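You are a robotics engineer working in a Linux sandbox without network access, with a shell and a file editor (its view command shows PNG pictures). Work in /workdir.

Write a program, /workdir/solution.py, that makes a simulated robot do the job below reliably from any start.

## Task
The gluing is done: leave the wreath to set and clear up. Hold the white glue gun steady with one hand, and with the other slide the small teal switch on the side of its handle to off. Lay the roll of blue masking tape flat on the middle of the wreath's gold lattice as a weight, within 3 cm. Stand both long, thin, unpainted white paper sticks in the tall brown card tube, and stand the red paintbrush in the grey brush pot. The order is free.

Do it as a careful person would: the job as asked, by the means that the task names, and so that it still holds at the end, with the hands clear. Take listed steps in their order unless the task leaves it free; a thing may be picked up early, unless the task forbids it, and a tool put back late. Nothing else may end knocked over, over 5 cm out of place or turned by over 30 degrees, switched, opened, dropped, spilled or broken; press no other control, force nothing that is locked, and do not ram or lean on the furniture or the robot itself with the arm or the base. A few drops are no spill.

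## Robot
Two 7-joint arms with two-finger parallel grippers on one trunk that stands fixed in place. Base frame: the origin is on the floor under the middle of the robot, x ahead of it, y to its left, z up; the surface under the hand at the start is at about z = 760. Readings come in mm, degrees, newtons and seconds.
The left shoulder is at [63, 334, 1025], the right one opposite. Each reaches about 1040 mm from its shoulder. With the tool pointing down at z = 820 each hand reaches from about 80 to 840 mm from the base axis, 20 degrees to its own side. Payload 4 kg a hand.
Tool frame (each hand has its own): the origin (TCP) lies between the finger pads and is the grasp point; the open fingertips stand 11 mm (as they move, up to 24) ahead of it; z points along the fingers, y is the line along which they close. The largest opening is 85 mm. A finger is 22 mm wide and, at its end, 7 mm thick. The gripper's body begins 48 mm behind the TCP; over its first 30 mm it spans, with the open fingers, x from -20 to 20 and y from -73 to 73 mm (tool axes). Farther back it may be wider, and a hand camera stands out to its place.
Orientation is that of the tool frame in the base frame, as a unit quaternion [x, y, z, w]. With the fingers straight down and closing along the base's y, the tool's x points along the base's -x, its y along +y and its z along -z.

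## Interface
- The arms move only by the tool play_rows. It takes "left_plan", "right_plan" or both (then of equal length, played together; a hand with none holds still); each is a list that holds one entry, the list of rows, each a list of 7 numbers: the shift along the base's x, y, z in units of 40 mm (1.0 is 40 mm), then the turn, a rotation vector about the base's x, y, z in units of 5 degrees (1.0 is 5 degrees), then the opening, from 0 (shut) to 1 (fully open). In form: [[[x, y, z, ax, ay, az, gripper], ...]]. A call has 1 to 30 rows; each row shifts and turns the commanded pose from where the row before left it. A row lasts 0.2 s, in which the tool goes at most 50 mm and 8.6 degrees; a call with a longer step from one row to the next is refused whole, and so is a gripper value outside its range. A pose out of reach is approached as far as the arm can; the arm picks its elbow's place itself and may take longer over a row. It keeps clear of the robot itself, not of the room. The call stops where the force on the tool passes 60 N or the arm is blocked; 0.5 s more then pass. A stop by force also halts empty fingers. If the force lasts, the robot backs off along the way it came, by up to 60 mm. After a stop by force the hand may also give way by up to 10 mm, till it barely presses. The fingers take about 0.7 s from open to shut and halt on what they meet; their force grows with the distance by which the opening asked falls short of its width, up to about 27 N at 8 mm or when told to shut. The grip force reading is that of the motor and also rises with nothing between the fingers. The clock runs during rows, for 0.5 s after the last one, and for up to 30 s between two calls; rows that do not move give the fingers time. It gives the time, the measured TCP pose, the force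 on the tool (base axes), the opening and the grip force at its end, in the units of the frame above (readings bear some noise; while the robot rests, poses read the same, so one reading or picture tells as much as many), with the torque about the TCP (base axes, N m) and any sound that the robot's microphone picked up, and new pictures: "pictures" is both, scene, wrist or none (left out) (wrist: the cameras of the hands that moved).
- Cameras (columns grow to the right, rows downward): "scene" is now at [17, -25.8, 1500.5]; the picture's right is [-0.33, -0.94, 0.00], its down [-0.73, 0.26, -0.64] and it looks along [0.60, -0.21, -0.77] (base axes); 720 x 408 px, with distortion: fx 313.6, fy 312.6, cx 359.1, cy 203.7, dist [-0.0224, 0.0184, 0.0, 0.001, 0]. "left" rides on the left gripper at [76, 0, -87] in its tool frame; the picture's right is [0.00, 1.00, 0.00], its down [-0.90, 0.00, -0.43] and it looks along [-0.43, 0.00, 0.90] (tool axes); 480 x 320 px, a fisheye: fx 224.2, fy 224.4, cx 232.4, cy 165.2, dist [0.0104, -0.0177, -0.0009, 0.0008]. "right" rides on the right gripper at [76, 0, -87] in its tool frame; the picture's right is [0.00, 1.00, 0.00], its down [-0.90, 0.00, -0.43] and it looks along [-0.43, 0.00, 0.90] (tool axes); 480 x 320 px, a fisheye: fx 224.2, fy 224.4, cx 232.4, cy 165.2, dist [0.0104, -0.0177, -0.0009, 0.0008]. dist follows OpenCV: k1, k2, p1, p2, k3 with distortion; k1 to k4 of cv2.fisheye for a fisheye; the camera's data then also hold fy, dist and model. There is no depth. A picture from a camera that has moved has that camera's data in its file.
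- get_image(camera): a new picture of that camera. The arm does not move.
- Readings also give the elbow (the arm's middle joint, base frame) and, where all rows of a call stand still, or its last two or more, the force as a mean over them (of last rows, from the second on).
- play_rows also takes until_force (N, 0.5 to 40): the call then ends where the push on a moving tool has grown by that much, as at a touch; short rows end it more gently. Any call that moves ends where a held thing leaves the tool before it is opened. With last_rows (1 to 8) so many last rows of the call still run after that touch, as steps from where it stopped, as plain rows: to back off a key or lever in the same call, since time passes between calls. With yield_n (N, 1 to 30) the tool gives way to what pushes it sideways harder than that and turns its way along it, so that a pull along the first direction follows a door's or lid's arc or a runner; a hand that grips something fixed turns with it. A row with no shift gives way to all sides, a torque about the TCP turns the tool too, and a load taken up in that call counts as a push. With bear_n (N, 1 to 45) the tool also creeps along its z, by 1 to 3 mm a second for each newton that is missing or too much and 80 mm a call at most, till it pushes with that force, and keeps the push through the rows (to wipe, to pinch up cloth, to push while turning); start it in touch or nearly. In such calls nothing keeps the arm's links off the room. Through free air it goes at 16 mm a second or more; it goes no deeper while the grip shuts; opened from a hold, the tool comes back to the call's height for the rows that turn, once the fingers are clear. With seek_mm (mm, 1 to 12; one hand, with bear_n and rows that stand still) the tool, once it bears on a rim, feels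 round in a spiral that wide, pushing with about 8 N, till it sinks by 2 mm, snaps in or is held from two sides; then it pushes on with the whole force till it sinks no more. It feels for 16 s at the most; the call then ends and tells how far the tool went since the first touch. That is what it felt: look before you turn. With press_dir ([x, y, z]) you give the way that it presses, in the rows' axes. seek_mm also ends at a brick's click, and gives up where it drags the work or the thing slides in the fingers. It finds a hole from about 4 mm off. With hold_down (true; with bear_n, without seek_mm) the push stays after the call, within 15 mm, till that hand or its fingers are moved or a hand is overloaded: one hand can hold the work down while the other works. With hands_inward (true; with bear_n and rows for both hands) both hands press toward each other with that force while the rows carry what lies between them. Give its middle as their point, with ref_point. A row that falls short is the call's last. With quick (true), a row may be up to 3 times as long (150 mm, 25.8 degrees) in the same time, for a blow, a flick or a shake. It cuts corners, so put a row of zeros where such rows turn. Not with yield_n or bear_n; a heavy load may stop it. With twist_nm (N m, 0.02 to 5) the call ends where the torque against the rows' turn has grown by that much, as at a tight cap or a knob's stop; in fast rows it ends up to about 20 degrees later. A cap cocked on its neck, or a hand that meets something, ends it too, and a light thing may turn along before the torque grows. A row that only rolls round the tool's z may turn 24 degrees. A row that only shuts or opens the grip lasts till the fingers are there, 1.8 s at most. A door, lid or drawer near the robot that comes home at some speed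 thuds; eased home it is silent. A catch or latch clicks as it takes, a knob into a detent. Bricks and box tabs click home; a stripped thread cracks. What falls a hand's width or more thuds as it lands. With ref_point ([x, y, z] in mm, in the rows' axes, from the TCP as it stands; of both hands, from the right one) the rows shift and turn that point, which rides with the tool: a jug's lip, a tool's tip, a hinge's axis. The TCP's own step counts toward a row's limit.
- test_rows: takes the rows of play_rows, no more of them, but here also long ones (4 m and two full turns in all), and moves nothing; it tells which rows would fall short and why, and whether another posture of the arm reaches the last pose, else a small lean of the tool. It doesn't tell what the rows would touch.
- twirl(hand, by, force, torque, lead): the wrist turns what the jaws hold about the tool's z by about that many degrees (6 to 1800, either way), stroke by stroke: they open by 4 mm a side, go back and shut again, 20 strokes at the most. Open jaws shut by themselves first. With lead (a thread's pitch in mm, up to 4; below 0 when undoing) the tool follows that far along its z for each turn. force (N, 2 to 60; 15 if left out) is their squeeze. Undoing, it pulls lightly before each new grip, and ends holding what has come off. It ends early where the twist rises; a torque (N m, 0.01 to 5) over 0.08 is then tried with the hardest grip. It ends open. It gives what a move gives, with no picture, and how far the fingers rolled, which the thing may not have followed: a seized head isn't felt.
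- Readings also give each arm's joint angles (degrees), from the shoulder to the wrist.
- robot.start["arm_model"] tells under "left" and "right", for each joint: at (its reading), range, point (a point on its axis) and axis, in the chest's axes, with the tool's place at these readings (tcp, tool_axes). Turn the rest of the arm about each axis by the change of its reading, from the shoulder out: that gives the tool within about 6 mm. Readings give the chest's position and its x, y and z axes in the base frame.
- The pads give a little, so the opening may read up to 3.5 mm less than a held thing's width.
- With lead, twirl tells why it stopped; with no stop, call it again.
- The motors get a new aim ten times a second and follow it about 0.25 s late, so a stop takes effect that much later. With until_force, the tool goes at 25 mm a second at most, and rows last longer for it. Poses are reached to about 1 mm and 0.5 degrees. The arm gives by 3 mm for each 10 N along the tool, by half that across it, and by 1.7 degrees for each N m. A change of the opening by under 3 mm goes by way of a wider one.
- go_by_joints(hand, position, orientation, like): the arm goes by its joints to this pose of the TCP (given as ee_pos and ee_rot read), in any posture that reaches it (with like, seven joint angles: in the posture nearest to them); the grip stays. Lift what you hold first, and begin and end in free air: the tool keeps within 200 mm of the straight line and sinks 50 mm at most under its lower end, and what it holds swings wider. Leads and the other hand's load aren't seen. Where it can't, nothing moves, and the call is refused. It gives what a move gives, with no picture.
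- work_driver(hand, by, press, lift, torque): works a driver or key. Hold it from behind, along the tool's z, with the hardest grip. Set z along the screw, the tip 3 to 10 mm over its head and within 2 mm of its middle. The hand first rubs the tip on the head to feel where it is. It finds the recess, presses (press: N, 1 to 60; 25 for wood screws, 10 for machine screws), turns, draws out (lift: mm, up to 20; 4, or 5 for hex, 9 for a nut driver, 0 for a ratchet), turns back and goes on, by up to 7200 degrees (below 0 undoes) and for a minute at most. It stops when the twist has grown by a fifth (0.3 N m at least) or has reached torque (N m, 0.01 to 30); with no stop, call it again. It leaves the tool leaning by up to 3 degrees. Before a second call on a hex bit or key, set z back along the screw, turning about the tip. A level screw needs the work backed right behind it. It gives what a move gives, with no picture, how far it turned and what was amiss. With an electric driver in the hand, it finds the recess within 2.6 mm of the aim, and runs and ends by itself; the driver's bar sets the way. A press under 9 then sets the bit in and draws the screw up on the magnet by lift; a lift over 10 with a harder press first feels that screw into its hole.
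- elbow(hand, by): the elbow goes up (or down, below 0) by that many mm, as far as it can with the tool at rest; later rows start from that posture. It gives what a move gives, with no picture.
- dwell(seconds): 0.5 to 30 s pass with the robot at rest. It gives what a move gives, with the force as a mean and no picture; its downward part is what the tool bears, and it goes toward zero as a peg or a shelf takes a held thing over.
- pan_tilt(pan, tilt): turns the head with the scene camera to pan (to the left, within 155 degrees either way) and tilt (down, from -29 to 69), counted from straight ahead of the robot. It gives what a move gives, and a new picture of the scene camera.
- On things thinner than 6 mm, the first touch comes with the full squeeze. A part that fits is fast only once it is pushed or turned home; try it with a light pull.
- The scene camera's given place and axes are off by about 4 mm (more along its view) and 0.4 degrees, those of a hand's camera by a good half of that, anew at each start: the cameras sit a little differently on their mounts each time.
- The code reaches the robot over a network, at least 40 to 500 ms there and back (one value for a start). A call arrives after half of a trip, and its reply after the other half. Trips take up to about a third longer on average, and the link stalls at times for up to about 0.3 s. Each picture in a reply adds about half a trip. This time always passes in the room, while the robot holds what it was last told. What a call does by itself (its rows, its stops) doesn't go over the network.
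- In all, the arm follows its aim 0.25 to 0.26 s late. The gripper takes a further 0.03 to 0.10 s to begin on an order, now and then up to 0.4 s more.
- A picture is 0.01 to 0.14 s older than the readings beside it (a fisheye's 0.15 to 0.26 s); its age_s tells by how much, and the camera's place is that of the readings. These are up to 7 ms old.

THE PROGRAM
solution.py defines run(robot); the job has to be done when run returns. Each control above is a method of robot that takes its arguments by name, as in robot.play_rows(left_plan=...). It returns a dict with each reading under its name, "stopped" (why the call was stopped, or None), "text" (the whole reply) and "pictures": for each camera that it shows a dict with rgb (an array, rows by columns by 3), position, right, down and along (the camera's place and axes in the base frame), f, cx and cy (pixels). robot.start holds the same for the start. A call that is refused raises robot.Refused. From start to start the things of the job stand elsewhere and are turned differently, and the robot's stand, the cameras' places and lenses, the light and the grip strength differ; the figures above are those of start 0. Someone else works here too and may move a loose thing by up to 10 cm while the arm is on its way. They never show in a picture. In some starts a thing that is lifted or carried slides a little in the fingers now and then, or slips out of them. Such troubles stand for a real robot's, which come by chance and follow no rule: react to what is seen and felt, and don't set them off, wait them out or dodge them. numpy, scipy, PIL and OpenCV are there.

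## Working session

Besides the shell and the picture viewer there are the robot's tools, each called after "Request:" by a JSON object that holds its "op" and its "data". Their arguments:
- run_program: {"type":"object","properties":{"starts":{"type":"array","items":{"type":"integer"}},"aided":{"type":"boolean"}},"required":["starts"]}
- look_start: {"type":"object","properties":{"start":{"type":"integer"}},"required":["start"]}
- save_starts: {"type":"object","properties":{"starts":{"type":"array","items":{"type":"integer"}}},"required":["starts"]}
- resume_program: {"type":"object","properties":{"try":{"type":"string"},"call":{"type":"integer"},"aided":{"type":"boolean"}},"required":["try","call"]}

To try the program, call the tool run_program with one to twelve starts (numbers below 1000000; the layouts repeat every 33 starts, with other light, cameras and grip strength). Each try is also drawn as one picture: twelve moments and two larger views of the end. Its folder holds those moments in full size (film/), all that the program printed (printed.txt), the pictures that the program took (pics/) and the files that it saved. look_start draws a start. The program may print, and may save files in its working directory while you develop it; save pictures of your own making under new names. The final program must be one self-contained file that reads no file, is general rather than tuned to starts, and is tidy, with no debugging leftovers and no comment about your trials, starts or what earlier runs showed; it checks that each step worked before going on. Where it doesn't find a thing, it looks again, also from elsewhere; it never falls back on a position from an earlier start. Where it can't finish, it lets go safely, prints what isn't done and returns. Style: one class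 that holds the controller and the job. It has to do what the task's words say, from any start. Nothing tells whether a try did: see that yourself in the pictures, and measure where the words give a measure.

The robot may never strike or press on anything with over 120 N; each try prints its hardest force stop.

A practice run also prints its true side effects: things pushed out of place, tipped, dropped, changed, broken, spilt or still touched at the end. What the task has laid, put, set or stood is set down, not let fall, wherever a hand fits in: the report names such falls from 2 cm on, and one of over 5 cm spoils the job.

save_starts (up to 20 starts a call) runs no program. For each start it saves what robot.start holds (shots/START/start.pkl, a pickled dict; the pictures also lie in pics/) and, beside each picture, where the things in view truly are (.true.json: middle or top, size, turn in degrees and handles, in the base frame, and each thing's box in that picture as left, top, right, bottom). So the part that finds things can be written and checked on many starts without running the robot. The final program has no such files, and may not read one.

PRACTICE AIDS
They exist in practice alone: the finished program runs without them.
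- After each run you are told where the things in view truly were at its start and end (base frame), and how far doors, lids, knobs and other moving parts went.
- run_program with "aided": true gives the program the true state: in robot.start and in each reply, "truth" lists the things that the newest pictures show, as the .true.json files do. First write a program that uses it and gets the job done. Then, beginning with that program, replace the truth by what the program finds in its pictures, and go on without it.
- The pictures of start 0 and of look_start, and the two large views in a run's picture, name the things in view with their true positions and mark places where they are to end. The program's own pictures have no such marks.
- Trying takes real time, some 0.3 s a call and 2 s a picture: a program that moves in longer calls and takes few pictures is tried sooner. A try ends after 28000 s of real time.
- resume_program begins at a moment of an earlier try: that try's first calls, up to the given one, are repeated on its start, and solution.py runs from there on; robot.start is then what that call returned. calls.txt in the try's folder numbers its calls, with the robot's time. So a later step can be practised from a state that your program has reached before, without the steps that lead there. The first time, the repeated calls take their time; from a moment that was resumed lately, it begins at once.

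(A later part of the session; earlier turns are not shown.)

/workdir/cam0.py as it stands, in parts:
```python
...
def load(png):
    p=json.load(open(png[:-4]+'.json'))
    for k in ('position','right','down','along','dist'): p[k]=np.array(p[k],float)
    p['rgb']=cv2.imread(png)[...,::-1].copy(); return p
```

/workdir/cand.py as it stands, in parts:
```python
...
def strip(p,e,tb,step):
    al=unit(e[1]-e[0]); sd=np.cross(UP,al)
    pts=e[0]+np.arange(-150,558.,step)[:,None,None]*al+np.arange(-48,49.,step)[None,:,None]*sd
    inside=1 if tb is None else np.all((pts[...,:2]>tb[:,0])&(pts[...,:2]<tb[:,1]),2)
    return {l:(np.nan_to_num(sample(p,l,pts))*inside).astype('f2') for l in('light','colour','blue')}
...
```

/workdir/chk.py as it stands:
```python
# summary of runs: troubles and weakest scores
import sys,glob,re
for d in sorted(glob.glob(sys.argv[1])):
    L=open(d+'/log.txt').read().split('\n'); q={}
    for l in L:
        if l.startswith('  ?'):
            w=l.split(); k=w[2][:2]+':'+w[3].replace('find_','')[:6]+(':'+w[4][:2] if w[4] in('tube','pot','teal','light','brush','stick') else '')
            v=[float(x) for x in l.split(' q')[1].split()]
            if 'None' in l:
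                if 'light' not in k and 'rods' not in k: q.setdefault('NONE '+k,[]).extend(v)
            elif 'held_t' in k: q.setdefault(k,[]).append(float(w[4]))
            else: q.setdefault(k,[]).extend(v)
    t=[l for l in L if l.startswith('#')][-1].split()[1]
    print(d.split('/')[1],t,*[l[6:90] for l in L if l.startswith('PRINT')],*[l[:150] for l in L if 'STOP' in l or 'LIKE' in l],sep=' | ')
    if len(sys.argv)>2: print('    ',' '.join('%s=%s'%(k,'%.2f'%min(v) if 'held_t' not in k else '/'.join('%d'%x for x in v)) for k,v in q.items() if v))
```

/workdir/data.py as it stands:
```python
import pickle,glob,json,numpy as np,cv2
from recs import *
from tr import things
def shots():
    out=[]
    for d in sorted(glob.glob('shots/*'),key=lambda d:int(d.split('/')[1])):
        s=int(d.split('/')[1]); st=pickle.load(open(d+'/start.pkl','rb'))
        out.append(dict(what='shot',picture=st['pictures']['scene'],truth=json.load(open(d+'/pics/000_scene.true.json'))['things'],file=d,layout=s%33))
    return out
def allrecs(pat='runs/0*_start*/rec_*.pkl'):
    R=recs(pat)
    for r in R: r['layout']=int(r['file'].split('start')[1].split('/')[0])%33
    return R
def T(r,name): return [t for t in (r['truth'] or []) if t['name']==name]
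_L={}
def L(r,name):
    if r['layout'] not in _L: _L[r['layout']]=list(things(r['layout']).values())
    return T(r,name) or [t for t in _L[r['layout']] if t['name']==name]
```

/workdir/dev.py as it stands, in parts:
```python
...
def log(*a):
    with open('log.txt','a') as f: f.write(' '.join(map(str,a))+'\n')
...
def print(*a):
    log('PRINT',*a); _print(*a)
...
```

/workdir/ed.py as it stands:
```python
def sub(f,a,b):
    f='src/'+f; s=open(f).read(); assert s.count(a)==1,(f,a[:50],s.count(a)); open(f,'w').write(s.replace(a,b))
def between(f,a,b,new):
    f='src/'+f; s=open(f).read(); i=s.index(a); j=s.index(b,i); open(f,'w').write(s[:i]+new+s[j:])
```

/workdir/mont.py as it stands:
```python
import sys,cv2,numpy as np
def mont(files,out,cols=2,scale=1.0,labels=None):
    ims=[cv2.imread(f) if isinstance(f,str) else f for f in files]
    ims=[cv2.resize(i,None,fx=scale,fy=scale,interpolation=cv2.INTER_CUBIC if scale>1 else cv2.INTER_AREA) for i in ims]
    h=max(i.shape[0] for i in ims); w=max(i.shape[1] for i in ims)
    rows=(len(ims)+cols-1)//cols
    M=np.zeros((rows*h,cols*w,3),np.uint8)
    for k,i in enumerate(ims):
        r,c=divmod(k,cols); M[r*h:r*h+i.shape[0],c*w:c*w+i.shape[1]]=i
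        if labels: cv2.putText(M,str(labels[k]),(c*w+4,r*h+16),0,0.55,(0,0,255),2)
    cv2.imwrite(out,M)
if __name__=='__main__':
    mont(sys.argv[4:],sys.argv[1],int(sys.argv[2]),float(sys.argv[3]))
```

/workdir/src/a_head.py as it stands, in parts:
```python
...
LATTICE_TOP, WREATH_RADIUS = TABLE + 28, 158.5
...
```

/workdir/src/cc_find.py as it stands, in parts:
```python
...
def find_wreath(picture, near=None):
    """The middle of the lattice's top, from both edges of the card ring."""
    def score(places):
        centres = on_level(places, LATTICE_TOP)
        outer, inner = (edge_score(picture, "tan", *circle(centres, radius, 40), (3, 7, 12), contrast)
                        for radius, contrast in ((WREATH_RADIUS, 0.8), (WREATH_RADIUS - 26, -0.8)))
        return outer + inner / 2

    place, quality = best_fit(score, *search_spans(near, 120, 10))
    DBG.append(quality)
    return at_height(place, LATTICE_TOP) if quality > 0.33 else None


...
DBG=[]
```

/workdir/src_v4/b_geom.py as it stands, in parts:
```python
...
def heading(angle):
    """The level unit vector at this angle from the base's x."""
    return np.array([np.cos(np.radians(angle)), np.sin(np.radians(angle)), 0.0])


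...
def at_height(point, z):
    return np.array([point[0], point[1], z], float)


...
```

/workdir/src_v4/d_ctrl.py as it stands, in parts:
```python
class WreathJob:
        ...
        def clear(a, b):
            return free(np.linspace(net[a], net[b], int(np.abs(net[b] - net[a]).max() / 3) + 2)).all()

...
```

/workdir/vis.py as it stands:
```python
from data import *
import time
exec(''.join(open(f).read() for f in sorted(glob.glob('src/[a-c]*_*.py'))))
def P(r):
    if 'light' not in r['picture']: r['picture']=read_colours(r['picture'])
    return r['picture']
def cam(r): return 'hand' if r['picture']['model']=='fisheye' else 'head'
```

Request:
{"op": "run_program", "data": {"starts": [81,82,83,84,85,86,87,88,89,90,91,92], "aided": true}}

```text
start 81: the program ran to its end; ended at 418 s after 207 calls; force stops 0; side effects: none; picture: runs/020_start81/film.png
truly, at the start (base frame, mm): glue gun middle [678.0, 236.0, 779.0], turned -89.0 degrees; masking tape middle [751.0, -360.0, 772.0], turned 179.0 degrees; lattice top [884.0, -38.0, 788.0], turned -90.0 degrees; unpainted paper stick middle [408.0, -223.0, 763.0], turned -95.0 degrees; tall card tube middle [456.0, -549.0, 870.0], turned 91.0 degrees; unpainted paper stick middle [545.0, 54.0, 763.0], turned -85.0 degrees; art brush middle [636.0, -81.0, 765.0], turned 66.0 degrees; brush pot middle [506.0, 454.0, 809.0], turned -3.0 degrees
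truly, at the end (base frame, mm): glue gun middle [679.0, 231.0, 779.0], turned -86.0 degrees; masking tape middle [880.0, -46.0, 801.0], turned 154.0 degrees; lattice top [884.0, -38.0, 788.0], turned -90.0 degrees; unpainted paper stick middle [483.0, -537.0, 966.0], turned -146.0 degrees; tall card tube middle [456.0, -549.0, 870.0], turned 91.0 degrees; unpainted paper stick middle [487.0, -541.0, 969.0], turned 32.0 degrees; art brush middle [508.0, 484.0, 857.0], turned 87.0 degrees; brush pot middle [506.0, 454.0, 809.0], turned -3.0 degrees
truly, parts that move: glue gun trigger turns from 0 (shut) to 20 (open) degrees: -0 at the start, -0 to -0 on the way, -0 at the end; glue gun switch slides from 0 (shut) to 7 (open) mm: 7 at the start, -0 to 7 on the way, -0 at the end; fitted glue stick slides from 0 (shut) to 88 (open) mm: 22 at the start, 22 to 22 on the way, 22 at the end; wire stand turns from 0 (shut) to 115 (open) degrees: 0 at the start, 0 to 0 on the way, 0 at the end; wire hanging loop turns from 0 (shut) to 120 (open) degrees: -0 at the start, -0 to -0 on the way, -0 at the end; first fern leaf tip turns from -60 (shut) to 60 (open) degrees: -0 at the start, -0 to -0 on the way, -0 at the end; first fern leaf middle turns from -60 (shut) to 60 (open) degrees: 0 at the start, 0 to 0 on the way, 0 at the end; second fern leaf tip turns from -60 (shut) to 60 (open) degrees: -0 at the start, -0 to -0 on the way, -0 at the end
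All done.

start 82: the program ran to its end; ended at 436 s after 228 calls; force stops 0; side effects: none; picture: runs/020_start82/film.png
truly, at the start (base frame, mm): glue gun middle [628.0, 286.0, 779.0], turned -89.0 degrees; masking tape middle [601.0, -288.0, 772.0], turned -155.0 degrees; lattice top [834.0, 12.0, 788.0], turned -90.0 degrees; unpainted paper stick middle [350.0, -58.0, 763.0], turned -93.0 degrees; tall card tube middle [553.0, -528.0, 870.0], turned -113.0 degrees; unpainted paper stick middle [500.0, -20.0, 763.0], turned -89.0 degrees; art brush middle [414.0, -125.0, 765.0], turned 82.0 degrees; brush pot middle [440.0, 331.0, 809.0], turned -112.0 degrees
truly, at the end (base frame, mm): glue gun middle [630.0, 288.0, 778.0], turned -87.0 degrees; masking tape middle [842.0, 7.0, 801.0], turned -121.0 degrees; lattice top [834.0, 12.0, 788.0], turned -90.0 degrees; unpainted paper stick middle [572.0, -503.0, 969.0], turned -146.0 degrees; tall card tube middle [553.0, -528.0, 870.0], turned -113.0 degrees; unpainted paper stick middle [577.0, -507.0, 968.0], turned -137.0 degrees; art brush middle [421.0, 354.0, 857.0], turned 125.0 degrees; brush pot middle [440.0, 331.0, 809.0], turned -112.0 degrees
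truly, parts that move: first fern leaf tip turns from -60 (shut) to 60 (open) degrees: -0 at the start, -0 to -0 on the way, -0 at the end; first fern leaf middle turns from -60 (shut) to 60 (open) degrees: 0 at the start, 0 to 0 on the way, 0 at the end; second fern leaf tip turns from -60 (shut) to 60 (open) degrees: -0 at the start, -0 to -0 on the way, -0 at the end; fitted glue stick slides from 0 (shut) to 88 (open) mm: 22 at the start, 22 to 22 on the way, 22 at the end; glue gun trigger turns from 0 (shut) to 20 (open) degrees: -0 at the start, -0 to -0 on the way, -0 at the end; wire stand turns from 0 (shut) to 115 (open) degrees: 0 at the start, 0 to 0 on the way, 0 at the end; glue gun switch slides from 0 (shut) to 7 (open) mm: 7 at the start, -0 to 7 on the way, -0 at the end; wire hanging loop turns from 0 (shut) to 120 (open) degrees: -0 at the start, -0 to -0 on the way, -0 at the end
All done.

start 83: the program ran to its end; ended at 411 s after 207 calls; force stops 0; side effects: none; picture: runs/020_start83/film.png
truly, at the start (base frame, mm): glue gun middle [578.0, 286.0, 779.0], turned -89.0 degrees; masking tape middle [688.0, -287.0, 772.0], turned -177.0 degrees; lattice top [784.0, 12.0, 788.0], turned -90.0 degrees; unpainted paper stick middle [389.0, 15.0, 763.0], turned 72.0 degrees; tall card tube middle [435.0, -331.0, 870.0], turned 150.0 degrees; unpainted paper stick middle [300.0, -78.0, 763.0], turned -91.0 degrees; art brush middle [538.0, 15.0, 765.0], turned 127.0 degrees; brush pot middle [355.0, 331.0, 809.0], turned -19.0 degrees
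truly, at the end (base frame, mm): glue gun middle [580.0, 282.0, 779.0], turned -87.0 degrees; masking tape middle [785.0, 4.0, 801.0], turned -117.0 degrees; lattice top [784.0, 12.0, 788.0], turned -90.0 degrees; unpainted paper stick middle [428.0, -358.0, 962.0], turned 76.0 degrees; tall card tube middle [435.0, -331.0, 870.0], turned 150.0 degrees; unpainted paper stick middle [415.0, -356.0, 970.0], turned -106.0 degrees; art brush middle [336.0, 354.0, 856.0], turned 132.0 degrees; brush pot middle [355.0, 331.0, 809.0], turned -19.0 degrees
truly, parts that move: first fern leaf middle turns from -60 (shut) to 60 (open) degrees: 0 at the start, 0 to 0 on the way, 0 at the end; first fern leaf tip turns from -60 (shut) to 60 (open) degrees: -0 at the start, -0 to -0 on the way, -0 at the end; second fern leaf tip turns from -60 (shut) to 60 (open) degrees: -0 at the start, -0 to -0 on the way, -0 at the end; second fern leaf middle turns from -60 (shut) to 60 (open) degrees: -0 at the start, -0 to -0 on the way, -0 at the end; third fern leaf middle turns from -60 (shut) to 60 (open) degrees: 0 at the start, 0 to 0 on the way, 0 at the end; glue gun trigger turns from 0 (shut) to 20 (open) degrees: -0 at the start, -0 to -0 on the way, -0 at the end; glue gun switch slides from 0 (shut) to 7 (open) mm: 7 at the start, -0 to 7 on the way, -0 at the end; fitted glue stick slides from 0 (shut) to 88 (open) mm: 22 at the start, 22 to 22 on the way, 22 at the end
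All done.

start 84: the program ran to its end; ended at 527 s after 232 calls; force stops 0; side effects: none; picture: runs/020_start84/film.png
truly, at the start (base frame, mm): glue gun middle [578.0, 236.0, 779.0], turned -89.0 degrees; masking tape middle [757.0, -375.0, 772.0], turned 150.0 degrees; lattice top [784.0, -38.0, 788.0], turned -90.0 degrees; unpainted paper stick middle [359.0, 56.0, 763.0], turned -94.0 degrees; tall card tube middle [337.0, -376.0, 870.0], turned -124.0 degrees; unpainted paper stick middle [430.0, -100.0, 763.0], turned -90.0 degrees; art brush middle [540.0, -7.0, 765.0], turned -102.0 degrees; brush pot middle [466.0, 383.0, 809.0], turned 1.0 degrees
truly, at the end (base frame, mm): glue gun middle [579.0, 234.0, 779.0], turned -87.0 degrees; masking tape middle [787.0, -46.0, 801.0], turned -159.0 degrees; lattice top [784.0, -38.0, 788.0], turned -90.0 degrees; unpainted paper stick middle [330.0, -405.0, 966.0], turned -105.0 degrees; tall card tube middle [337.0, -376.0, 870.0], turned -124.0 degrees; unpainted paper stick middle [336.0, -408.0, 969.0], turned -118.0 degrees; art brush middle [478.0, 355.0, 857.0], turned -73.0 degrees; brush pot middle [466.0, 383.0, 809.0], turned 1.0 degrees
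truly, parts that move: first fern leaf middle turns from -60 (shut) to 60 (open) degrees: 0 at the start, 0 to 0 on the way, 0 at the end; first fern leaf tip turns from -60 (shut) to 60 (open) degrees: -0 at the start, -0 to -0 on the way, -0 at the end; second fern leaf tip turns from -60 (shut) to 60 (open) degrees: -0 at the start, -0 to -0 on the way, -0 at the end; second fern leaf middle turns from -60 (shut) to 60 (open) degrees: -0 at the start, -0 to -0 on the way, -0 at the end; third fern leaf middle turns from -60 (shut) to 60 (open) degrees: 0 at the start, 0 to 0 on the way, 0 at the end; glue gun trigger turns from 0 (shut) to 20 (open) degrees: -0 at the start, -0 to -0 on the way, -0 at the end; fitted glue stick slides from 0 (shut) to 88 (open) mm: 22 at the start, 22 to 22 on the way, 22 at the end; wire stand turns from 0 (shut) to 115 (open) degrees: 0 at the start, 0 to 0 on the way, 0 at the end
weight_lattice: the tape isn't where it was
All done.

start 85: the program ran to its end; ended at 444 s after 229 calls; force stops 0; side effects: none; picture: runs/020_start85/film.png
truly, at the start (base frame, mm): glue gun middle [628.0, 286.0, 779.0], turned -89.0 degrees; masking tape middle [747.0, -307.0, 772.0], turned 61.0 degrees; lattice top [834.0, 12.0, 788.0], turned -90.0 degrees; unpainted paper stick middle [337.0, -129.0, 763.0], turned -86.0 degrees; tall card tube middle [410.0, -482.0, 870.0], turned 93.0 degrees; unpainted paper stick middle [480.0, -50.0, 763.0], turned -90.0 degrees; art brush middle [584.0, -58.0, 765.0], turned 51.0 degrees; brush pot middle [517.0, 463.0, 809.0], turned 163.0 degrees
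truly, at the end (base frame, mm): glue gun middle [630.0, 286.0, 778.0], turned -86.0 degrees; masking tape middle [839.0, 6.0, 801.0], turned 118.0 degrees; lattice top [834.0, 12.0, 788.0], turned -90.0 degrees; unpainted paper stick middle [436.0, -465.0, 969.0], turned -126.0 degrees; tall card tube middle [410.0, -482.0, 870.0], turned 93.0 degrees; unpainted paper stick middle [432.0, -461.0, 967.0], turned -129.0 degrees; art brush middle [524.0, 492.0, 857.0], turned 90.0 degrees; brush pot middle [517.0, 463.0, 809.0], turned 163.0 degrees
truly, parts that move: first fern leaf tip turns from -60 (shut) to 60 (open) degrees: -0 at the start, -0 to -0 on the way, -0 at the end; first fern leaf middle turns from -60 (shut) to 60 (open) degrees: 0 at the start, 0 to 0 on the way, 0 at the end; second fern leaf tip turns from -60 (shut) to 60 (open) degrees: -0 at the start, -0 to -0 on the way, -0 at the end; second fern leaf middle turns from -60 (shut) to 60 (open) degrees: -0 at the start, -0 to -0 on the way, -0 at the end; third fern leaf middle turns from -60 (shut) to 60 (open) degrees: 0 at the start, 0 to 0 on the way, 0 at the end; fitted glue stick slides from 0 (shut) to 88 (open) mm: 22 at the start, 22 to 22 on the way, 22 at the end; glue gun trigger turns from 0 (shut) to 20 (open) degrees: -0 at the start, -0 to -0 on the way, -0 at the end; wire stand turns from 0 (shut) to 115 (open) degrees: 0 at the start, 0 to 0 on the way, 0 at the end
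weight_lattice: the tape isn't where it was
All done.

start 86: the program ran to its end; ended at 433 s after 214 calls; force stops 0; side effects: none; picture: runs/020_start86/film.png
truly, at the start (base frame, mm): glue gun middle [678.0, 236.0, 779.0], turned -89.0 degrees; masking tape middle [817.0, -362.0, 772.0], turned 66.0 degrees; lattice top [884.0, -38.0, 788.0], turned -90.0 degrees; unpainted paper stick middle [451.0, -58.0, 763.0], turned -107.0 degrees; tall card tube middle [389.0, -496.0, 870.0], turned -35.0 degrees; unpainted paper stick middle [530.0, -99.0, 763.0], turned -90.0 degrees; art brush middle [604.0, -58.0, 765.0], turned -70.0 degrees; brush pot middle [431.0, 331.0, 809.0], turned 9.0 degrees
truly, at the end (base frame, mm): glue gun middle [679.0, 234.0, 779.0], turned -87.0 degrees; glue gun switch middle [691.0, 290.0, 792.0], slid to -0.0 (shut 0.0, open 7.0); masking tape middle [893.0, -41.0, 801.0], turned 105.0 degrees; lattice top [884.0, -38.0, 788.0], turned -90.0 degrees; unpainted paper stick middle [403.0, -467.0, 970.0], turned -140.0 degrees; tall card tube middle [389.0, -496.0, 870.0], turned -35.0 degrees; unpainted paper stick middle [412.0, -475.0, 967.0], turned -146.0 degrees; art brush middle [428.0, 361.0, 857.0], turned 108.0 degrees; brush pot middle [431.0, 331.0, 809.0], turned 10.0 degrees
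truly, parts that move: first fern leaf middle turns from -60 (shut) to 60 (open) degrees: 0 at the start, 0 to 0 on the way, 0 at the end; first fern leaf tip turns from -60 (shut) to 60 (open) degrees: -0 at the start, -0 to -0 on the way, -0 at the end; fitted glue stick slides from 0 (shut) to 88 (open) mm: 22 at the start, 22 to 22 on the way, 22 at the end; glue gun trigger turns from 0 (shut) to 20 (open) degrees: -0 at the start, -0 to -0 on the way, -0 at the end; wire stand turns from 0 (shut) to 115 (open) degrees: 0 at the start, 0 to 0 on the way, 0 at the end; glue gun switch slides from 0 (shut) to 7 (open) mm: 7 at the start, -0 to 7 on the way, -0 at the end; wire hanging loop turns from 0 (shut) to 120 (open) degrees: -0 at the start, -0 to -0 on the way, -0 at the end; second fern leaf middle turns from -60 (shut) to 60 (open) degrees: -0 at the start, -0 to -0 on the way, -0 at the end
All done.

start 87: the program ran to its end; ended at 485 s after 222 calls; force stops 0; side effects: none; picture: runs/020_start87/film.png
truly, at the start (base frame, mm): glue gun middle [678.0, 236.0, 779.0], turned -89.0 degrees; masking tape middle [861.0, -394.0, 772.0], turned -64.0 degrees; lattice top [884.0, -38.0, 788.0], turned -90.0 degrees; unpainted paper stick middle [397.0, 54.0, 763.0], turned 95.0 degrees; tall card tube middle [623.0, -586.0, 870.0], turned 103.0 degrees; unpainted paper stick middle [530.0, -100.0, 763.0], turned -90.0 degrees; art brush middle [639.0, -167.0, 765.0], turned 123.0 degrees; brush pot middle [461.0, 418.0, 809.0], turned 140.0 degrees
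truly, at the end (base frame, mm): glue gun middle [678.0, 232.0, 779.0], turned -87.0 degrees; glue gun switch middle [690.0, 288.0, 792.0], slid to -0.0 (shut 0.0, open 7.0); masking tape middle [894.0, -45.0, 801.0], turned -30.0 degrees; lattice top [884.0, -38.0, 788.0], turned -90.0 degrees; unpainted paper stick middle [654.0, -594.0, 970.0], turned 16.0 degrees; tall card tube middle [623.0, -586.0, 870.0], turned 103.0 degrees; unpainted paper stick middle [654.0, -586.0, 967.0], turned 167.0 degrees; art brush middle [451.0, 446.0, 857.0], turned 107.0 degrees; brush pot middle [461.0, 418.0, 809.0], turned 140.0 degrees
truly, parts that move: first fern leaf middle turns from -60 (shut) to 60 (open) degrees: 0 at the start, 0 to 0 on the way, 0 at the end; first fern leaf tip turns from -60 (shut) to 60 (open) degrees: -0 at the start, -0 to -0 on the way, -0 at the end; glue gun trigger turns from 0 (shut) to 20 (open) degrees: -0 at the start, -0 to -0 on the way, -0 at the end; glue gun switch slides from 0 (shut) to 7 (open) mm: 7 at the start, -0 to 7 on the way, -0 at the end; fitted glue stick slides from 0 (shut) to 88 (open) mm: 22 at the start, 22 to 22 on the way, 22 at the end; wire stand turns from 0 (shut) to 115 (open) degrees: 0 at the start, 0 to 0 on the way, 0 at the end; wire hanging loop turns from 0 (shut) to 120 (open) degrees: -0 at the start, -0 to -0 on the way, -0 at the end; second fern leaf middle turns from -60 (shut) to 60 (open) degrees: -0 at the start, -0 to -0 on the way, -0 at the end
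weight_lattice: the right hand was stopped: stopped in row 6 (right hand): the held thing left the tool; the commanded pose is now the measured one
All done.

start 88: the program ran to its end; ended at 422 s after 236 calls; force stops 0; side effects: none; picture: runs/020_start88/film.png
truly, at the start (base frame, mm): glue gun middle [628.0, 336.0, 779.0], turned -89.0 degrees; masking tape middle [665.0, -236.0, 772.0], turned -109.0 degrees; lattice top [834.0, 62.0, 788.0], turned -90.0 degrees; unpainted paper stick middle [436.0, -57.0, 763.0], turned 83.0 degrees; tall card tube middle [536.0, -403.0, 870.0], turned 151.0 degrees; unpainted paper stick middle [344.0, -8.0, 763.0], turned 92.0 degrees; art brush middle [581.0, -43.0, 765.0], turned 60.0 degrees; brush pot middle [495.0, 507.0, 809.0], turned -37.0 degrees
truly, at the end (base frame, mm): glue gun middle [629.0, 333.0, 779.0], turned -88.0 degrees; masking tape middle [834.0, 61.0, 801.0], turned -84.0 degrees; lattice top [834.0, 63.0, 788.0], turned -89.0 degrees; unpainted paper stick middle [544.0, -374.0, 966.0], turned 76.0 degrees; tall card tube middle [536.0, -403.0, 870.0], turned 151.0 degrees; unpainted paper stick middle [558.0, -380.0, 968.0], turned 65.0 degrees; art brush middle [485.0, 535.0, 857.0], turned 108.0 degrees; brush pot middle [495.0, 507.0, 809.0], turned -37.0 degrees
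truly, parts that move: first fern leaf middle turns from -60 (shut) to 60 (open) degrees: 0 at the start, 0 to 0 on the way, 0 at the end; first fern leaf tip turns from -60 (shut) to 60 (open) degrees: -0 at the start, -0 to -0 on the way, -0 at the end; third fern leaf middle turns from -60 (shut) to 60 (open) degrees: 0 at the start, 0 to 0 on the way, 0 at the end; second fern leaf tip turns from -60 (shut) to 60 (open) degrees: -0 at the start, -0 to -0 on the way, -0 at the end; glue gun trigger turns from 0 (shut) to 20 (open) degrees: -0 at the start, -0 to -0 on the way, -0 at the end; glue gun switch slides from 0 (shut) to 7 (open) mm: 7 at the start, -0 to 7 on the way, -0 at the end; fitted glue stick slides from 0 (shut) to 88 (open) mm: 22 at the start, 22 to 22 on the way, 22 at the end; wire stand turns from 0 (shut) to 115 (open) degrees: 0 at the start, 0 to 0 on the way, 0 at the end
weight_lattice: the tape isn't where it was
All done.

start 89: the program ran to its end; ended at 435 s after 212 calls; force stops 0; side effects: none; picture: runs/020_start89/film.png
truly, at the start (base frame, mm): glue gun middle [628.0, 286.0, 779.0], turned -89.0 degrees; masking tape middle [822.0, -336.0, 772.0], turned -161.0 degrees; lattice top [834.0, 12.0, 788.0], turned -90.0 degrees; unpainted paper stick middle [366.0, -91.0, 763.0], turned 65.0 degrees; tall card tube middle [361.0, -359.0, 870.0], turned 164.0 degrees; unpainted paper stick middle [480.0, -50.0, 763.0], turned -90.0 degrees; art brush middle [524.0, -70.0, 765.0], turned 95.0 degrees; brush pot middle [416.0, 482.0, 809.0], turned 167.0 degrees
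truly, at the end (base frame, mm): glue gun middle [631.0, 285.0, 779.0], turned -86.0 degrees; masking tape middle [840.0, 11.0, 801.0], turned -129.0 degrees; lattice top [834.0, 12.0, 788.0], turned -90.0 degrees; unpainted paper stick middle [361.0, -391.0, 969.0], turned -116.0 degrees; tall card tube middle [361.0, -359.0, 870.0], turned 164.0 degrees; unpainted paper stick middle [355.0, -389.0, 967.0], turned -107.0 degrees; art brush middle [407.0, 510.0, 857.0], turned 107.0 degrees; brush pot middle [416.0, 482.0, 809.0], turned 167.0 degrees
truly, parts that move: first fern leaf tip turns from -60 (shut) to 60 (open) degrees: -0 at the start, -0 to -0 on the way, -0 at the end; first fern leaf middle turns from -60 (shut) to 60 (open) degrees: 0 at the start, 0 to 0 on the way, 0 at the end; second fern leaf tip turns from -60 (shut) to 60 (open) degrees: -0 at the start, -0 to -0 on the way, -0 at the end; fitted glue stick slides from 0 (shut) to 88 (open) mm: 22 at the start, 22 to 22 on the way, 22 at the end; glue gun trigger turns from 0 (shut) to 20 (open) degrees: -0 at the start, -0 to -0 on the way, -0 at the end; glue gun switch slides from 0 (shut) to 7 (open) mm: 7 at the start, -0 to 7 on the way, -0 at the end; wire stand turns from 0 (shut) to 115 (open) degrees: 0 at the start, 0 to 0 on the way, 0 at the end; wire hanging loop turns from 0 (shut) to 120 (open) degrees: -0 at the start, -0 to -0 on the way, -0 at the end
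All done.

start 90: the program ran to its end; ended at 508 s after 219 calls; force stops 0; side effects: none; picture: runs/020_start90/film.png
truly, at the start (base frame, mm): glue gun middle [628.0, 286.0, 779.0], turned -89.0 degrees; masking tape middle [723.0, -274.0, 772.0], turned 8.0 degrees; lattice top [834.0, 12.0, 788.0], turned -90.0 degrees; unpainted paper stick middle [331.0, -48.0, 763.0], turned 84.0 degrees; tall card tube middle [558.0, -307.0, 870.0], turned -163.0 degrees; unpainted paper stick middle [415.0, -66.0, 763.0], turned -97.0 degrees; art brush middle [505.0, 70.0, 765.0], turned 98.0 degrees; brush pot middle [432.0, 355.0, 809.0], turned -132.0 degrees
truly, at the end (base frame, mm): glue gun middle [630.0, 286.0, 778.0], turned -86.0 degrees; masking tape middle [844.0, 9.0, 801.0], turned 76.0 degrees; lattice top [834.0, 12.0, 788.0], turned -90.0 degrees; unpainted paper stick middle [565.0, -338.0, 969.0], turned -103.0 degrees; tall card tube middle [558.0, -307.0, 870.0], turned -163.0 degrees; unpainted paper stick middle [559.0, -338.0, 967.0], turned -95.0 degrees; art brush middle [419.0, 382.0, 857.0], turned 119.0 degrees; brush pot middle [432.0, 355.0, 809.0], turned -132.0 degrees
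truly, parts that move: first fern leaf tip turns from -60 (shut) to 60 (open) degrees: -0 at the start, -0 to -0 on the way, -0 at the end; first fern leaf middle turns from -60 (shut) to 60 (open) degrees: 0 at the start, 0 to 0 on the way, 0 at the end; second fern leaf tip turns from -60 (shut) to 60 (open) degrees: -0 at the start, -0 to -0 on the way, -0 at the end; second fern leaf middle turns from -60 (shut) to 60 (open) degrees: -0 at the start, -0 to -0 on the way, -0 at the end; fitted glue stick slides from 0 (shut) to 88 (open) mm: 22 at the start, 22 to 22 on the way, 22 at the end; glue gun trigger turns from 0 (shut) to 20 (open) degrees: -0 at the start, -0 to -0 on the way, -0 at the end; glue gun switch slides from 0 (shut) to 7 (open) mm: 7 at the start, -0 to 7 on the way, -0 at the end; wire stand turns from 0 (shut) to 115 (open) degrees: 0 at the start, 0 to 0 on the way, 0 at the end
weight_lattice: the tape isn't where it was
All done.

start 91: the program ran to its end; ended at 436 s after 213 calls; force stops 0; side effects: none; picture: runs/020_start91/film.png
truly, at the start (base frame, mm): glue gun middle [578.0, 286.0, 779.0], turned -89.0 degrees; masking tape middle [616.0, -271.0, 772.0], turned 4.0 degrees; lattice top [784.0, 12.0, 788.0], turned -90.0 degrees; unpainted paper stick middle [331.0, -2.0, 763.0], turned -107.0 degrees; tall card tube middle [364.0, -325.0, 870.0], turned 162.0 degrees; unpainted paper stick middle [459.0, -34.0, 763.0], turned -92.0 degrees; art brush middle [510.0, -50.0, 765.0], turned -90.0 degrees; brush pot middle [327.0, 314.0, 809.0], turned 102.0 degrees; glue gun trigger middle [585.0, 303.0, 778.0], turned to -0.0 degrees (shut 0.0, open 20.0)
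truly, at the end (base frame, mm): glue gun middle [581.0, 286.0, 778.0], turned -86.0 degrees; masking tape middle [787.0, 4.0, 801.0], turned 24.0 degrees; lattice top [784.0, 12.0, 788.0], turned -90.0 degrees; unpainted paper stick middle [382.0, -298.0, 970.0], turned -88.0 degrees; tall card tube middle [364.0, -325.0, 870.0], turned 162.0 degrees; unpainted paper stick middle [376.0, -297.0, 966.0], turned -105.0 degrees; art brush middle [316.0, 287.0, 857.0], turned -109.0 degrees; brush pot middle [327.0, 314.0, 809.0], turned 102.0 degrees
truly, parts that move: glue gun trigger turns from 0 (shut) to 20 (open) degrees: -0 at the start, -0 to -0 on the way, -0 at the end; first fern leaf middle turns from -60 (shut) to 60 (open) degrees: 0 at the start, 0 to 0 on the way, 0 at the end; first fern leaf tip turns from -60 (shut) to 60 (open) degrees: -0 at the start, -0 to -0 on the way, -0 at the end; second fern leaf tip turns from -60 (shut) to 60 (open) degrees: -0 at the start, -0 to -0 on the way, -0 at the end; second fern leaf middle turns from -60 (shut) to 60 (open) degrees: -0 at the start, -0 to -0 on the way, -0 at the end; third fern leaf middle turns from -60 (shut) to 60 (open) degrees: 0 at the start, 0 to 0 on the way, 0 at the end; fitted glue stick slides from 0 (shut) to 88 (open) mm: 22 at the start, 22 to 22 on the way, 22 at the end; glue gun switch slides from 0 (shut) to 7 (open) mm: 7 at the start, -0 to 7 on the way, -0 at the end
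All done.

start 92: the program ran to its end; ended at 433 s after 214 calls; force stops 0; side effects: none; picture: runs/020_start92/film.png
truly, at the start (base frame, mm): glue gun middle [578.0, 286.0, 779.0], turned -89.0 degrees; masking tape middle [865.0, -342.0, 772.0], turned -130.0 degrees; lattice top [784.0, 12.0, 788.0], turned -90.0 degrees; unpainted paper stick middle [360.0, -50.0, 763.0], turned -90.0 degrees; tall card tube middle [419.0, -431.0, 870.0], turned 26.0 degrees; unpainted paper stick middle [445.0, -128.0, 763.0], turned 72.0 degrees; art brush middle [318.0, 30.0, 765.0], turned -96.0 degrees; brush pot middle [348.0, 350.0, 809.0], turned -68.0 degrees
truly, at the end (base frame, mm): glue gun middle [579.0, 283.0, 779.0], turned -87.0 degrees; masking tape middle [788.0, 1.0, 801.0], turned -103.0 degrees; lattice top [784.0, 12.0, 788.0], turned -90.0 degrees; unpainted paper stick middle [423.0, -399.0, 969.0], turned -117.0 degrees; tall card tube middle [419.0, -431.0, 870.0], turned 26.0 degrees; unpainted paper stick middle [429.0, -401.0, 969.0], turned 63.0 degrees; art brush middle [347.0, 320.0, 857.0], turned -96.0 degrees; brush pot middle [348.0, 350.0, 809.0], turned -68.0 degrees
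truly, parts that move: first fern leaf middle turns from -60 (shut) to 60 (open) degrees: 0 at the start, 0 to 0 on the way, 0 at the end; first fern leaf tip turns from -60 (shut) to 60 (open) degrees: -0 at the start, -0 to -0 on the way, -0 at the end; second fern leaf tip turns from -60 (shut) to 60 (open) degrees: -0 at the start, -0 to -0 on the way, -0 at the end; second fern leaf middle turns from -60 (shut) to 60 (open) degrees: -0 at the start, -0 to -0 on the way, -0 at the end; third fern leaf middle turns from -60 (shut) to 60 (open) degrees: 0 at the start, 0 to 0 on the way, 0 at the end; glue gun trigger turns from 0 (shut) to 20 (open) degrees: -0 at the start, -0 to -0 on the way, -0 at the end; glue gun switch slides from 0 (shut) to 7 (open) mm: 7 at the start, -0 to 7 on the way, -0 at the end; fitted glue stick slides from 0 (shut) to 88 (open) mm: 22 at the start, 22 to 22 on the way, 22 at the end
All done.
```

```bash
cd /workdir; python3 chk.py 'runs/020_*' v | cut -c1-420; python3 - <<'E'
from vis import *
for s in (84,85,88,90,87):
    d='runs/020_start%d'%s; print(s,[ (r['file'].split('rec_')[1][:3],[int(x) for x in T(r,'masking tape')[0]['centre']]) for r in allrecs(d+'/rec_*tape.pkl') if T(r,'masking tape')])
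    print(*[l.strip()[:70] for l in open(d+'/log.txt') if 'follow_tape' in l],sep='\n')
E
```

```text
020_start81 | t=416.1 | All done. | #137 t=266.8 go_b r [555.2, -442.1, 1399.7] F[0.9, -0.8, -1.0] w5.6 g23.0  dq=11.6 dp=0.8 J[-91, 36, -77, 78, -57, 65, 97] LIKE[-92, 42, -89, 78, -45,
     he:holder:tu=0.66 he:holder:po=0.73 he:gun=0.47 ha:gun=0.85 ha:shows_=1.00 ha:dot:te=0.92 NONE ha:dot:li=0.13 ha:dot:li=1.00 he:wreath=0.85 he:tape=0.58 ha:follow=0.80 ha:wreath=0.47 he:rods:br=0.71 ha:follow:br=1.44 ha:held_t=81/71/70 he:held_s:br=0.63 ha:holder:po=0.62 ha:standi:br=0.62 he:rods:st=0.83 ha:follow:st=0.57 he:held_s:st=0.77 ha:holder:tu=0.69 ha:standi:st=0.69
020_start82 | t=434.3 | All done.
     he:holder:tu=0.81 he:holder:po=0.86 he:gun=0.50 ha:gun=0.85 ha:shows_=1.00 ha:dot:te=0.91 NONE ha:dot:li=0.12 ha:dot:li=1.00 he:wreath=0.84 he:tape=0.66 ha:follow=0.76 ha:wreath=0.45 he:rods:br=1.11 ha:follow:br=1.44 ha:held_t=80/69/68 he:held_s:br=0.91 ha:holder:po=0.72 ha:standi:br=0.66 he:rods:st=0.82 ha:follow:st=0.62 he:held_s:st=0.63 ha:holder:tu=0.70 ha:standi:st=0.59
020_start83 | t=409.7 | All done.
     he:holder:tu=0.77 he:holder:po=0.83 he:gun=0.46 ha:gun=0.72 ha:shows_=1.00 ha:dot:te=0.91 NONE ha:dot:li=0.12 ha:dot:li=1.00 he:wreath=0.80 he:tape=0.59 ha:follow=0.77 ha:wreath=0.62 he:rods:br=0.84 ha:follow:br=1.41 ha:held_t=80/69/105/85 he:held_s:br=0.73 ha:holder:po=0.70 ha:standi:br=0.70 he:rods:st=0.79 ha:follow:st=0.59 he:held_s:st=0.73 ha:holder:tu=0.69 ha:standi:st=0.55
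020_start84 | t=524.2 | weight_lattice: the tape isn't where it was | All done.
     he:holder:tu=0.88 he:holder:po=0.81 he:gun=0.60 ha:gun=0.55 ha:shows_=1.00 ha:dot:te=0.92 NONE ha:dot:li=0.20 ha:dot:li=1.00 he:wreath=0.85 he:tape=0.78 ha:follow=0.76 NONE ha:follow=0.27 ha:wreath=0.62 he:rods:br=1.22 ha:follow:br=1.49 ha:held_t=78/70/68 he:held_s:br=0.89 ha:holder:po=0.75 ha:standi:br=0.75 he:rods:st=0.74 ha:follow:st=0.62 he:held_s:st=0.73 ha:holder:tu=0.71 ha:standi:st=0.64
020_start85 | t=442.5 | weight_lattice: the tape isn't where it was | All done.
     he:holder:tu=0.78 he:holder:po=0.73 he:gun=0.59 ha:gun=0.53 ha:shows_=1.00 ha:dot:te=0.89 NONE ha:dot:li=0.13 ha:dot:li=1.00 he:wreath=0.89 he:tape=0.73 ha:follow=0.79 NONE ha:follow=0.07 ha:wreath=0.53 he:rods:br=0.96 ha:follow:br=1.41 ha:held_t=82/70/71 he:held_s:br=0.70 ha:holder:po=0.66 ha:standi:br=0.66 he:rods:st=0.71 ha:follow:st=0.62 he:held_s:st=0.63 ha:holder:tu=0.68 ha:standi:st=0.68
020_start86 | t=430.9 | All done.
     he:holder:tu=0.71 he:holder:po=0.89 NONE he:gun=0.33 he:gun=0.47 ha:gun=0.88 ha:shows_=1.00 ha:dot:te=0.92 NONE ha:dot:li=0.10 ha:dot:li=1.00 he:wreath=0.80 he:tape=0.47 ha:follow=0.76 ha:wreath=0.45 he:rods:br=0.85 ha:follow:br=1.46 ha:held_t=82/68/69 he:held_s:br=0.72 ha:holder:po=0.72 ha:standi:br=0.61 he:rods:st=0.80 ha:follow:st=0.57 he:held_s:st=0.67 ha:holder:tu=0.68 ha:standi:st=0.68
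020_start87 | t=483.4 | weight_lattice: the right hand was stopped: stopped in row 6 (right hand): the held  | All done. | #60 t=127.5 play r [828.5, -425.4, 905.6] F[-0.1, -0.4, 0.2] w0.0 g28.6  STOP stopped in row 6 (right hand): the held thing left the tool; the command
     he:holder:tu=0.60 he:holder:po=0.80 he:gun=0.43 ha:gun=0.87 ha:shows_=1.00 ha:dot:te=0.89 NONE ha:dot:li=0.10 ha:dot:li=1.00 he:wreath=0.80 he:tape=0.45 ha:follow=0.75 ha:wreath=0.68 he:rods:br=0.72 ha:follow:br=1.48 ha:held_t=77/71/71 he:held_s:br=0.73 ha:holder:po=0.72 ha:standi:br=0.64 he:rods:st=0.74 ha:follow:st=0.61 he:held_s:st=0.67 ha:holder:tu=0.69 ha:standi:st=0.69
020_start88 | t=421.1 | weight_lattice: the tape isn't where it was | All done.
     he:holder:tu=0.74 he:holder:po=0.76 he:gun=0.45 ha:gun=0.81 ha:shows_=1.00 ha:dot:te=0.90 NONE ha:dot:li=0.06 ha:dot:li=1.00 he:wreath=0.85 he:tape=0.61 ha:follow=0.77 NONE ha:follow=0.31 ha:wreath=0.64 he:rods:br=0.88 ha:follow:br=1.46 ha:held_t=81/71/72 he:held_s:br=0.57 ha:holder:po=0.63 ha:standi:br=0.63 he:rods:st=0.79 ha:follow:st=0.65 he:held_s:st=0.51 ha:holder:tu=0.66 ha:standi:st=0.65
020_start89 | t=433.1 | All done.
     he:holder:tu=0.92 he:holder:po=0.78 he:gun=0.67 ha:gun=0.86 ha:shows_=1.00 ha:dot:te=0.91 NONE ha:dot:li=0.05 ha:dot:li=1.00 he:wreath=0.87 he:tape=0.72 ha:follow=0.77 ha:wreath=0.39 he:rods:br=1.20 ha:follow:br=1.46 ha:held_t=80/70/73 he:held_s:br=0.96 ha:holder:po=0.75 ha:standi:br=0.67 he:rods:st=0.75 ha:follow:st=0.62 he:held_s:st=0.82 ha:holder:tu=0.68 ha:standi:st=0.63
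020_start90 | t=505.2 | weight_lattice: the tape isn't where it was | All done.
     he:holder:tu=0.75 he:holder:po=0.83 he:gun=0.54 ha:gun=0.85 ha:shows_=1.00 ha:dot:te=0.87 NONE ha:dot:li=0.08 ha:dot:li=1.00 he:wreath=0.90 he:tape=0.42 ha:follow=0.78 ha:wreath=0.54 he:rods:br=0.91 ha:follow:br=1.47 ha:held_t=81/70/73 he:held_s:br=0.77 ha:holder:po=0.66 ha:standi:br=0.66 he:rods:st=0.82 ha:follow:st=0.63 he:held_s:st=0.86 ha:holder:tu=0.71 ha:standi:st=0.62
020_start91 | t=434.7 | All done.
     he:holder:tu=0.80 he:holder:po=0.89 he:gun=0.51 ha:gun=0.89 ha:shows_=1.00 ha:dot:te=0.89 NONE ha:dot:li=0.13 ha:dot:li=1.00 he:wreath=0.84 he:tape=0.65 ha:follow=0.81 ha:wreath=0.55 he:rods:br=0.91 ha:follow:br=1.50 ha:held_t=78/71/70 he:held_s:br=0.82 ha:holder:po=0.72 ha:standi:br=0.72 he:rods:st=0.84 ha:follow:st=0.62 he:held_s:st=0.69 ha:holder:tu=0.66 ha:standi:st=0.66
020_start92 | t=430.9 | All done.
     he:holder:tu=0.77 he:holder:po=0.85 he:gun=0.50 ha:gun=0.87 ha:shows_=1.00 ha:dot:te=0.90 NONE ha:dot:li=0.08 ha:dot:li=1.00 he:wreath=0.81 he:tape=0.65 ha:follow=0.77 ha:wreath=0.47 he:rods:br=1.17 ha:follow:br=1.49 ha:held_t=105/84/89/70 he:held_s:br=0.82 ha:holder:po=0.70 ha:standi:br=0.70 he:rods:st=0.77 ha:follow:st=0.59 he:held_s:st=0.70 ha:holder:tu=0.66 ha:standi:st=0.66
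84 [('010', [757, -375, 772]), ('011', [690, -327, 772]), ('012', [690, -327, 772]), ('014', [690, -327, 772]), ('015', [690, -327, 772])]
? 10 hand follow_tape  [758,-374,760] q 0.81
? 11 hand follow_tape  None q 0.27
? 12 hand follow_tape  None q 0.27
? 14 hand follow_tape  [691,-326,760] q 0.80
? 15 hand follow_tape  [690,-326,760] q 0.76
85 [('010', [747, -307, 772]), ('011', [670, -259, 772]), ('012', [670, -259, 772]), ('014', [670, -259, 772]), ('015', [670, -259, 772])]
? 10 hand follow_tape  [749,-305,760] q 0.84
? 11 hand follow_tape  None q 0.08
? 12 hand follow_tape  None q 0.07
? 14 hand follow_tape  [672,-256,760] q 0.82
? 15 hand follow_tape  [671,-257,760] q 0.79
88 [('010', [665, -236, 772]), ('011', [637, -180, 772]), ('012', [637, -180, 772]), ('014', [637, -180, 772]), ('015', [637, -180, 772])]
? 10 hand follow_tape  [665,-235,760] q 0.78
? 11 hand follow_tape  None q 0.31
? 12 hand follow_tape  None q 0.31
? 14 hand follow_tape  [637,-179,760] q 0.77
? 15 hand follow_tape  [636,-179,760] q 0.79
90 [('010', [723, -274, 772]), ('011', [772, -343, 772]), ('013', [772, -343, 772]), ('014', [772, -343, 772])]
? 10 hand follow_tape  [726,-273,760] q 0.81
? 11 hand follow_tape  [774,-342,760] q 0.86
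? 13 hand follow_tape  [775,-342,760] q 0.80
? 14 hand follow_tape  [775,-343,760] q 0.78
87 [('010', [861, -394, 772]), ('011', [861, -394, 772]), ('013', [871, -453, 778]), ('014', [871, -453, 778])]
? 10 hand follow_tape  [862,-396,760] q 0.86
? 11 hand follow_tape  [862,-396,760] q 0.77
? 13 hand follow_tape  [873,-454,771] q 0.76
? 14 hand follow_tape  [872,-455,771] q 0.75
```

```bash
cd /workdir; cat > t9.py <<'E'
from vis import *
from mont import mont
X=[]
for f in sorted(glob.glob('runs/01[0-4]_*/rec_*find_wreath.pkl')+glob.glob('runs/020_*/rec_*find_wreath.pkl')):
    r=allrecs(f)[0]
    if cam(r)!='hand': continue
    t=T(r,'lattice') or L(r,'lattice'); c=np.array(t[0]['top'],float); p=P(r)
    DBG.clear(); x=find_wreath(p,c+[8,-8,0]); q=DBG[0]
    fq=[]
    for a in (0,90,180,270):
        DBG.clear(); find_wreath(p,c+170*heading(a)); fq.append(DBG[0])
    X.append((q,f[6:8]+'_'+f.split('start')[1][:2],None if x is None else (x-c)[:2].round().tolist(),max(fq),bgr(r)))
X.sort(key=lambda x:x[0]); print(len(X)); print([(round(float(x[0]),2),x[1],x[2]) for x in X[:10]]); print('false',np.sort([x[3] for x in X])[-8:].round(2)); print('err',np.percentile([np.hypot(*x[2]) for x in X if x[2]],[50,90,100]))
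mont([x[4] for x in X[:6]],'v/show.png',3,0.9,['%s %.2f'%(x[1],x[0]) for x in X[:6]])
E
python3 t9.py
```

```text
41
[(0.39, '20_89', [6.0, -3.0]), (0.41, '14_74', [6.0, 5.0]), (0.42, '13_61', [8.0, 4.0]), (0.42, '13_64', [4.0, 4.0]), (0.43, '14_68', [2.0, -2.0]), (0.45, '20_86', [7.0, 2.0]), (0.45, '10_46', [4.0, -1.0]), (0.45, '20_82', [16.0, 5.0]), (0.46, '10_41', [4.0, -3.0]), (0.47, '20_92', [3.0, -12.0])]
false [0.23 0.23 0.23 0.23 0.24 0.24 0.24 0.24]
err [ 8.06225775 12.36931688 16.76305461]
```

View /workdir/v/show.png

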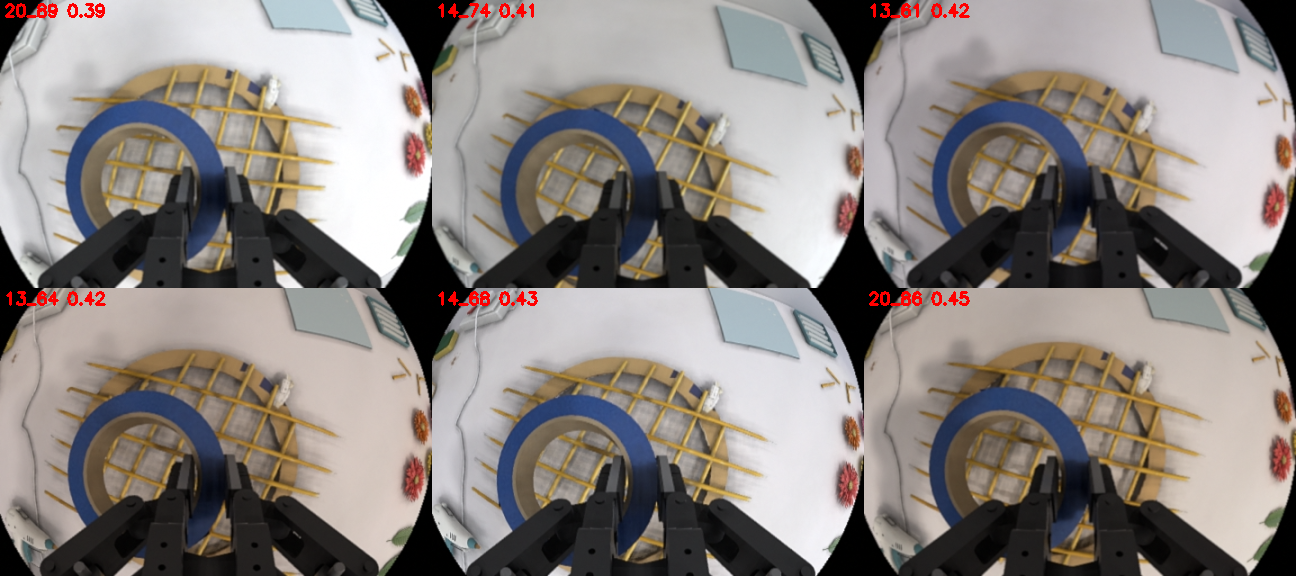

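```bash
cd /workdir; python3 - <<'E'
from ed import *
sub('cc_find.py','''    return at_height(place, LATTICE_TOP) if quality > 0.33 else None''','''    return at_height(place, LATTICE_TOP) if quality > (0.45 if near is None else 0.3) else None''')
E
cat > movers.py <<'E'
import pickle,glob,sys,numpy as np
n=0
for d in sorted(glob.glob(sys.argv[1])):
    prev={}; o=[]; n+=1
    for f in sorted(glob.glob(d+'/rec_*.pkl')):
        r=pickle.load(open(f,'rb'))
        if not r['truth']: continue
        cur={}
        for t in r['truth']:
            if t['name'] in('glue gun','masking tape','tall card tube','brush pot','art brush','unpainted paper stick','lattice'):
                cur.setdefault(t['name'],[]).append(np.array(t.get('centre',t.get('top')),float))
        for k,v in cur.items():
            seen=prev.setdefault(k,[])
            for c in v:
                if seen and c[2]<(900 if 'tube' in k else 812 if 'pot' in k else 790 if k in('glue gun','lattice') else 775):
                    dd=[np.linalg.norm(c-s) for s,_ in seen]; i=int(np.argmin(dd))
                    if 25<dd[i]<130 and not (f.endswith('001_find_table.pkl') or len(seen)<len(v)): o.append('%s %dmm calls %d-%d (%s)'%(k.split()[-1],dd[i],seen[i][1],r['call'],f.split('rec_')[1][4:-4]))
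            prev[k]=[(s,c0) for s,c0 in seen if min(np.linalg.norm(s-c) for c in v)>3]+[(c,r['call']) for c in v]
    if o: print(d[5:],*o,sep=' | ')
print(n,'runs')
E
python3 movers.py 'runs/0[012]*_start*'
```

```text
006_start0 | tape 77mm calls 43-48 (held_tape)
007_start0 | tape 73mm calls 47-51 (tape) | stick 44mm calls 161-167 (trouble)
008_start18 | brush 93mm calls 73-78 (brush)
008_start24 | tape 53mm calls 97-101 (tape)
008_start31 | brush 97mm calls 74-79 (brush)
009_start39 | tape 81mm calls 52-56 (find_tape) | tape 31mm calls 75-82 (find_table)
010_start37 | stick 115mm calls 152-170 (find_table)
010_start40 | brush 81mm calls 79-90 (find_table)
010_start45 | brush 57mm calls 80-91 (find_table)
010_start46 | tape 31mm calls 74-81 (find_table)
011_start44 | brush 44mm calls 8-25 (find_table)
013_start60 | tape 62mm calls 59-66 (find_table)
013_start63 | brush 70mm calls 97-114 (find_table) | pot 97mm calls 207-212 (follow_rod_brush)
014_start65 | tape 76mm calls 53-58 (follow_tape)
014_start66 | tape 64mm calls 74-79 (follow_tape)
014_start67 | brush 88mm calls 127-138 (find_table)
014_start70 | brush 76mm calls 78-89 (find_table)
014_start72 | stick 70mm calls 176-197 (find_table)
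014_start74 | tape 56mm calls 53-58 (follow_tape)
014_start75 | tape 83mm calls 53-58 (follow_tape)
020_start84 | tape 82mm calls 54-59 (follow_tape)
020_start85 | tape 90mm calls 54-59 (follow_tape)
020_start88 | tape 62mm calls 53-59 (follow_tape)
020_start90 | tape 84mm calls 54-59 (follow_tape)
73 runs
```

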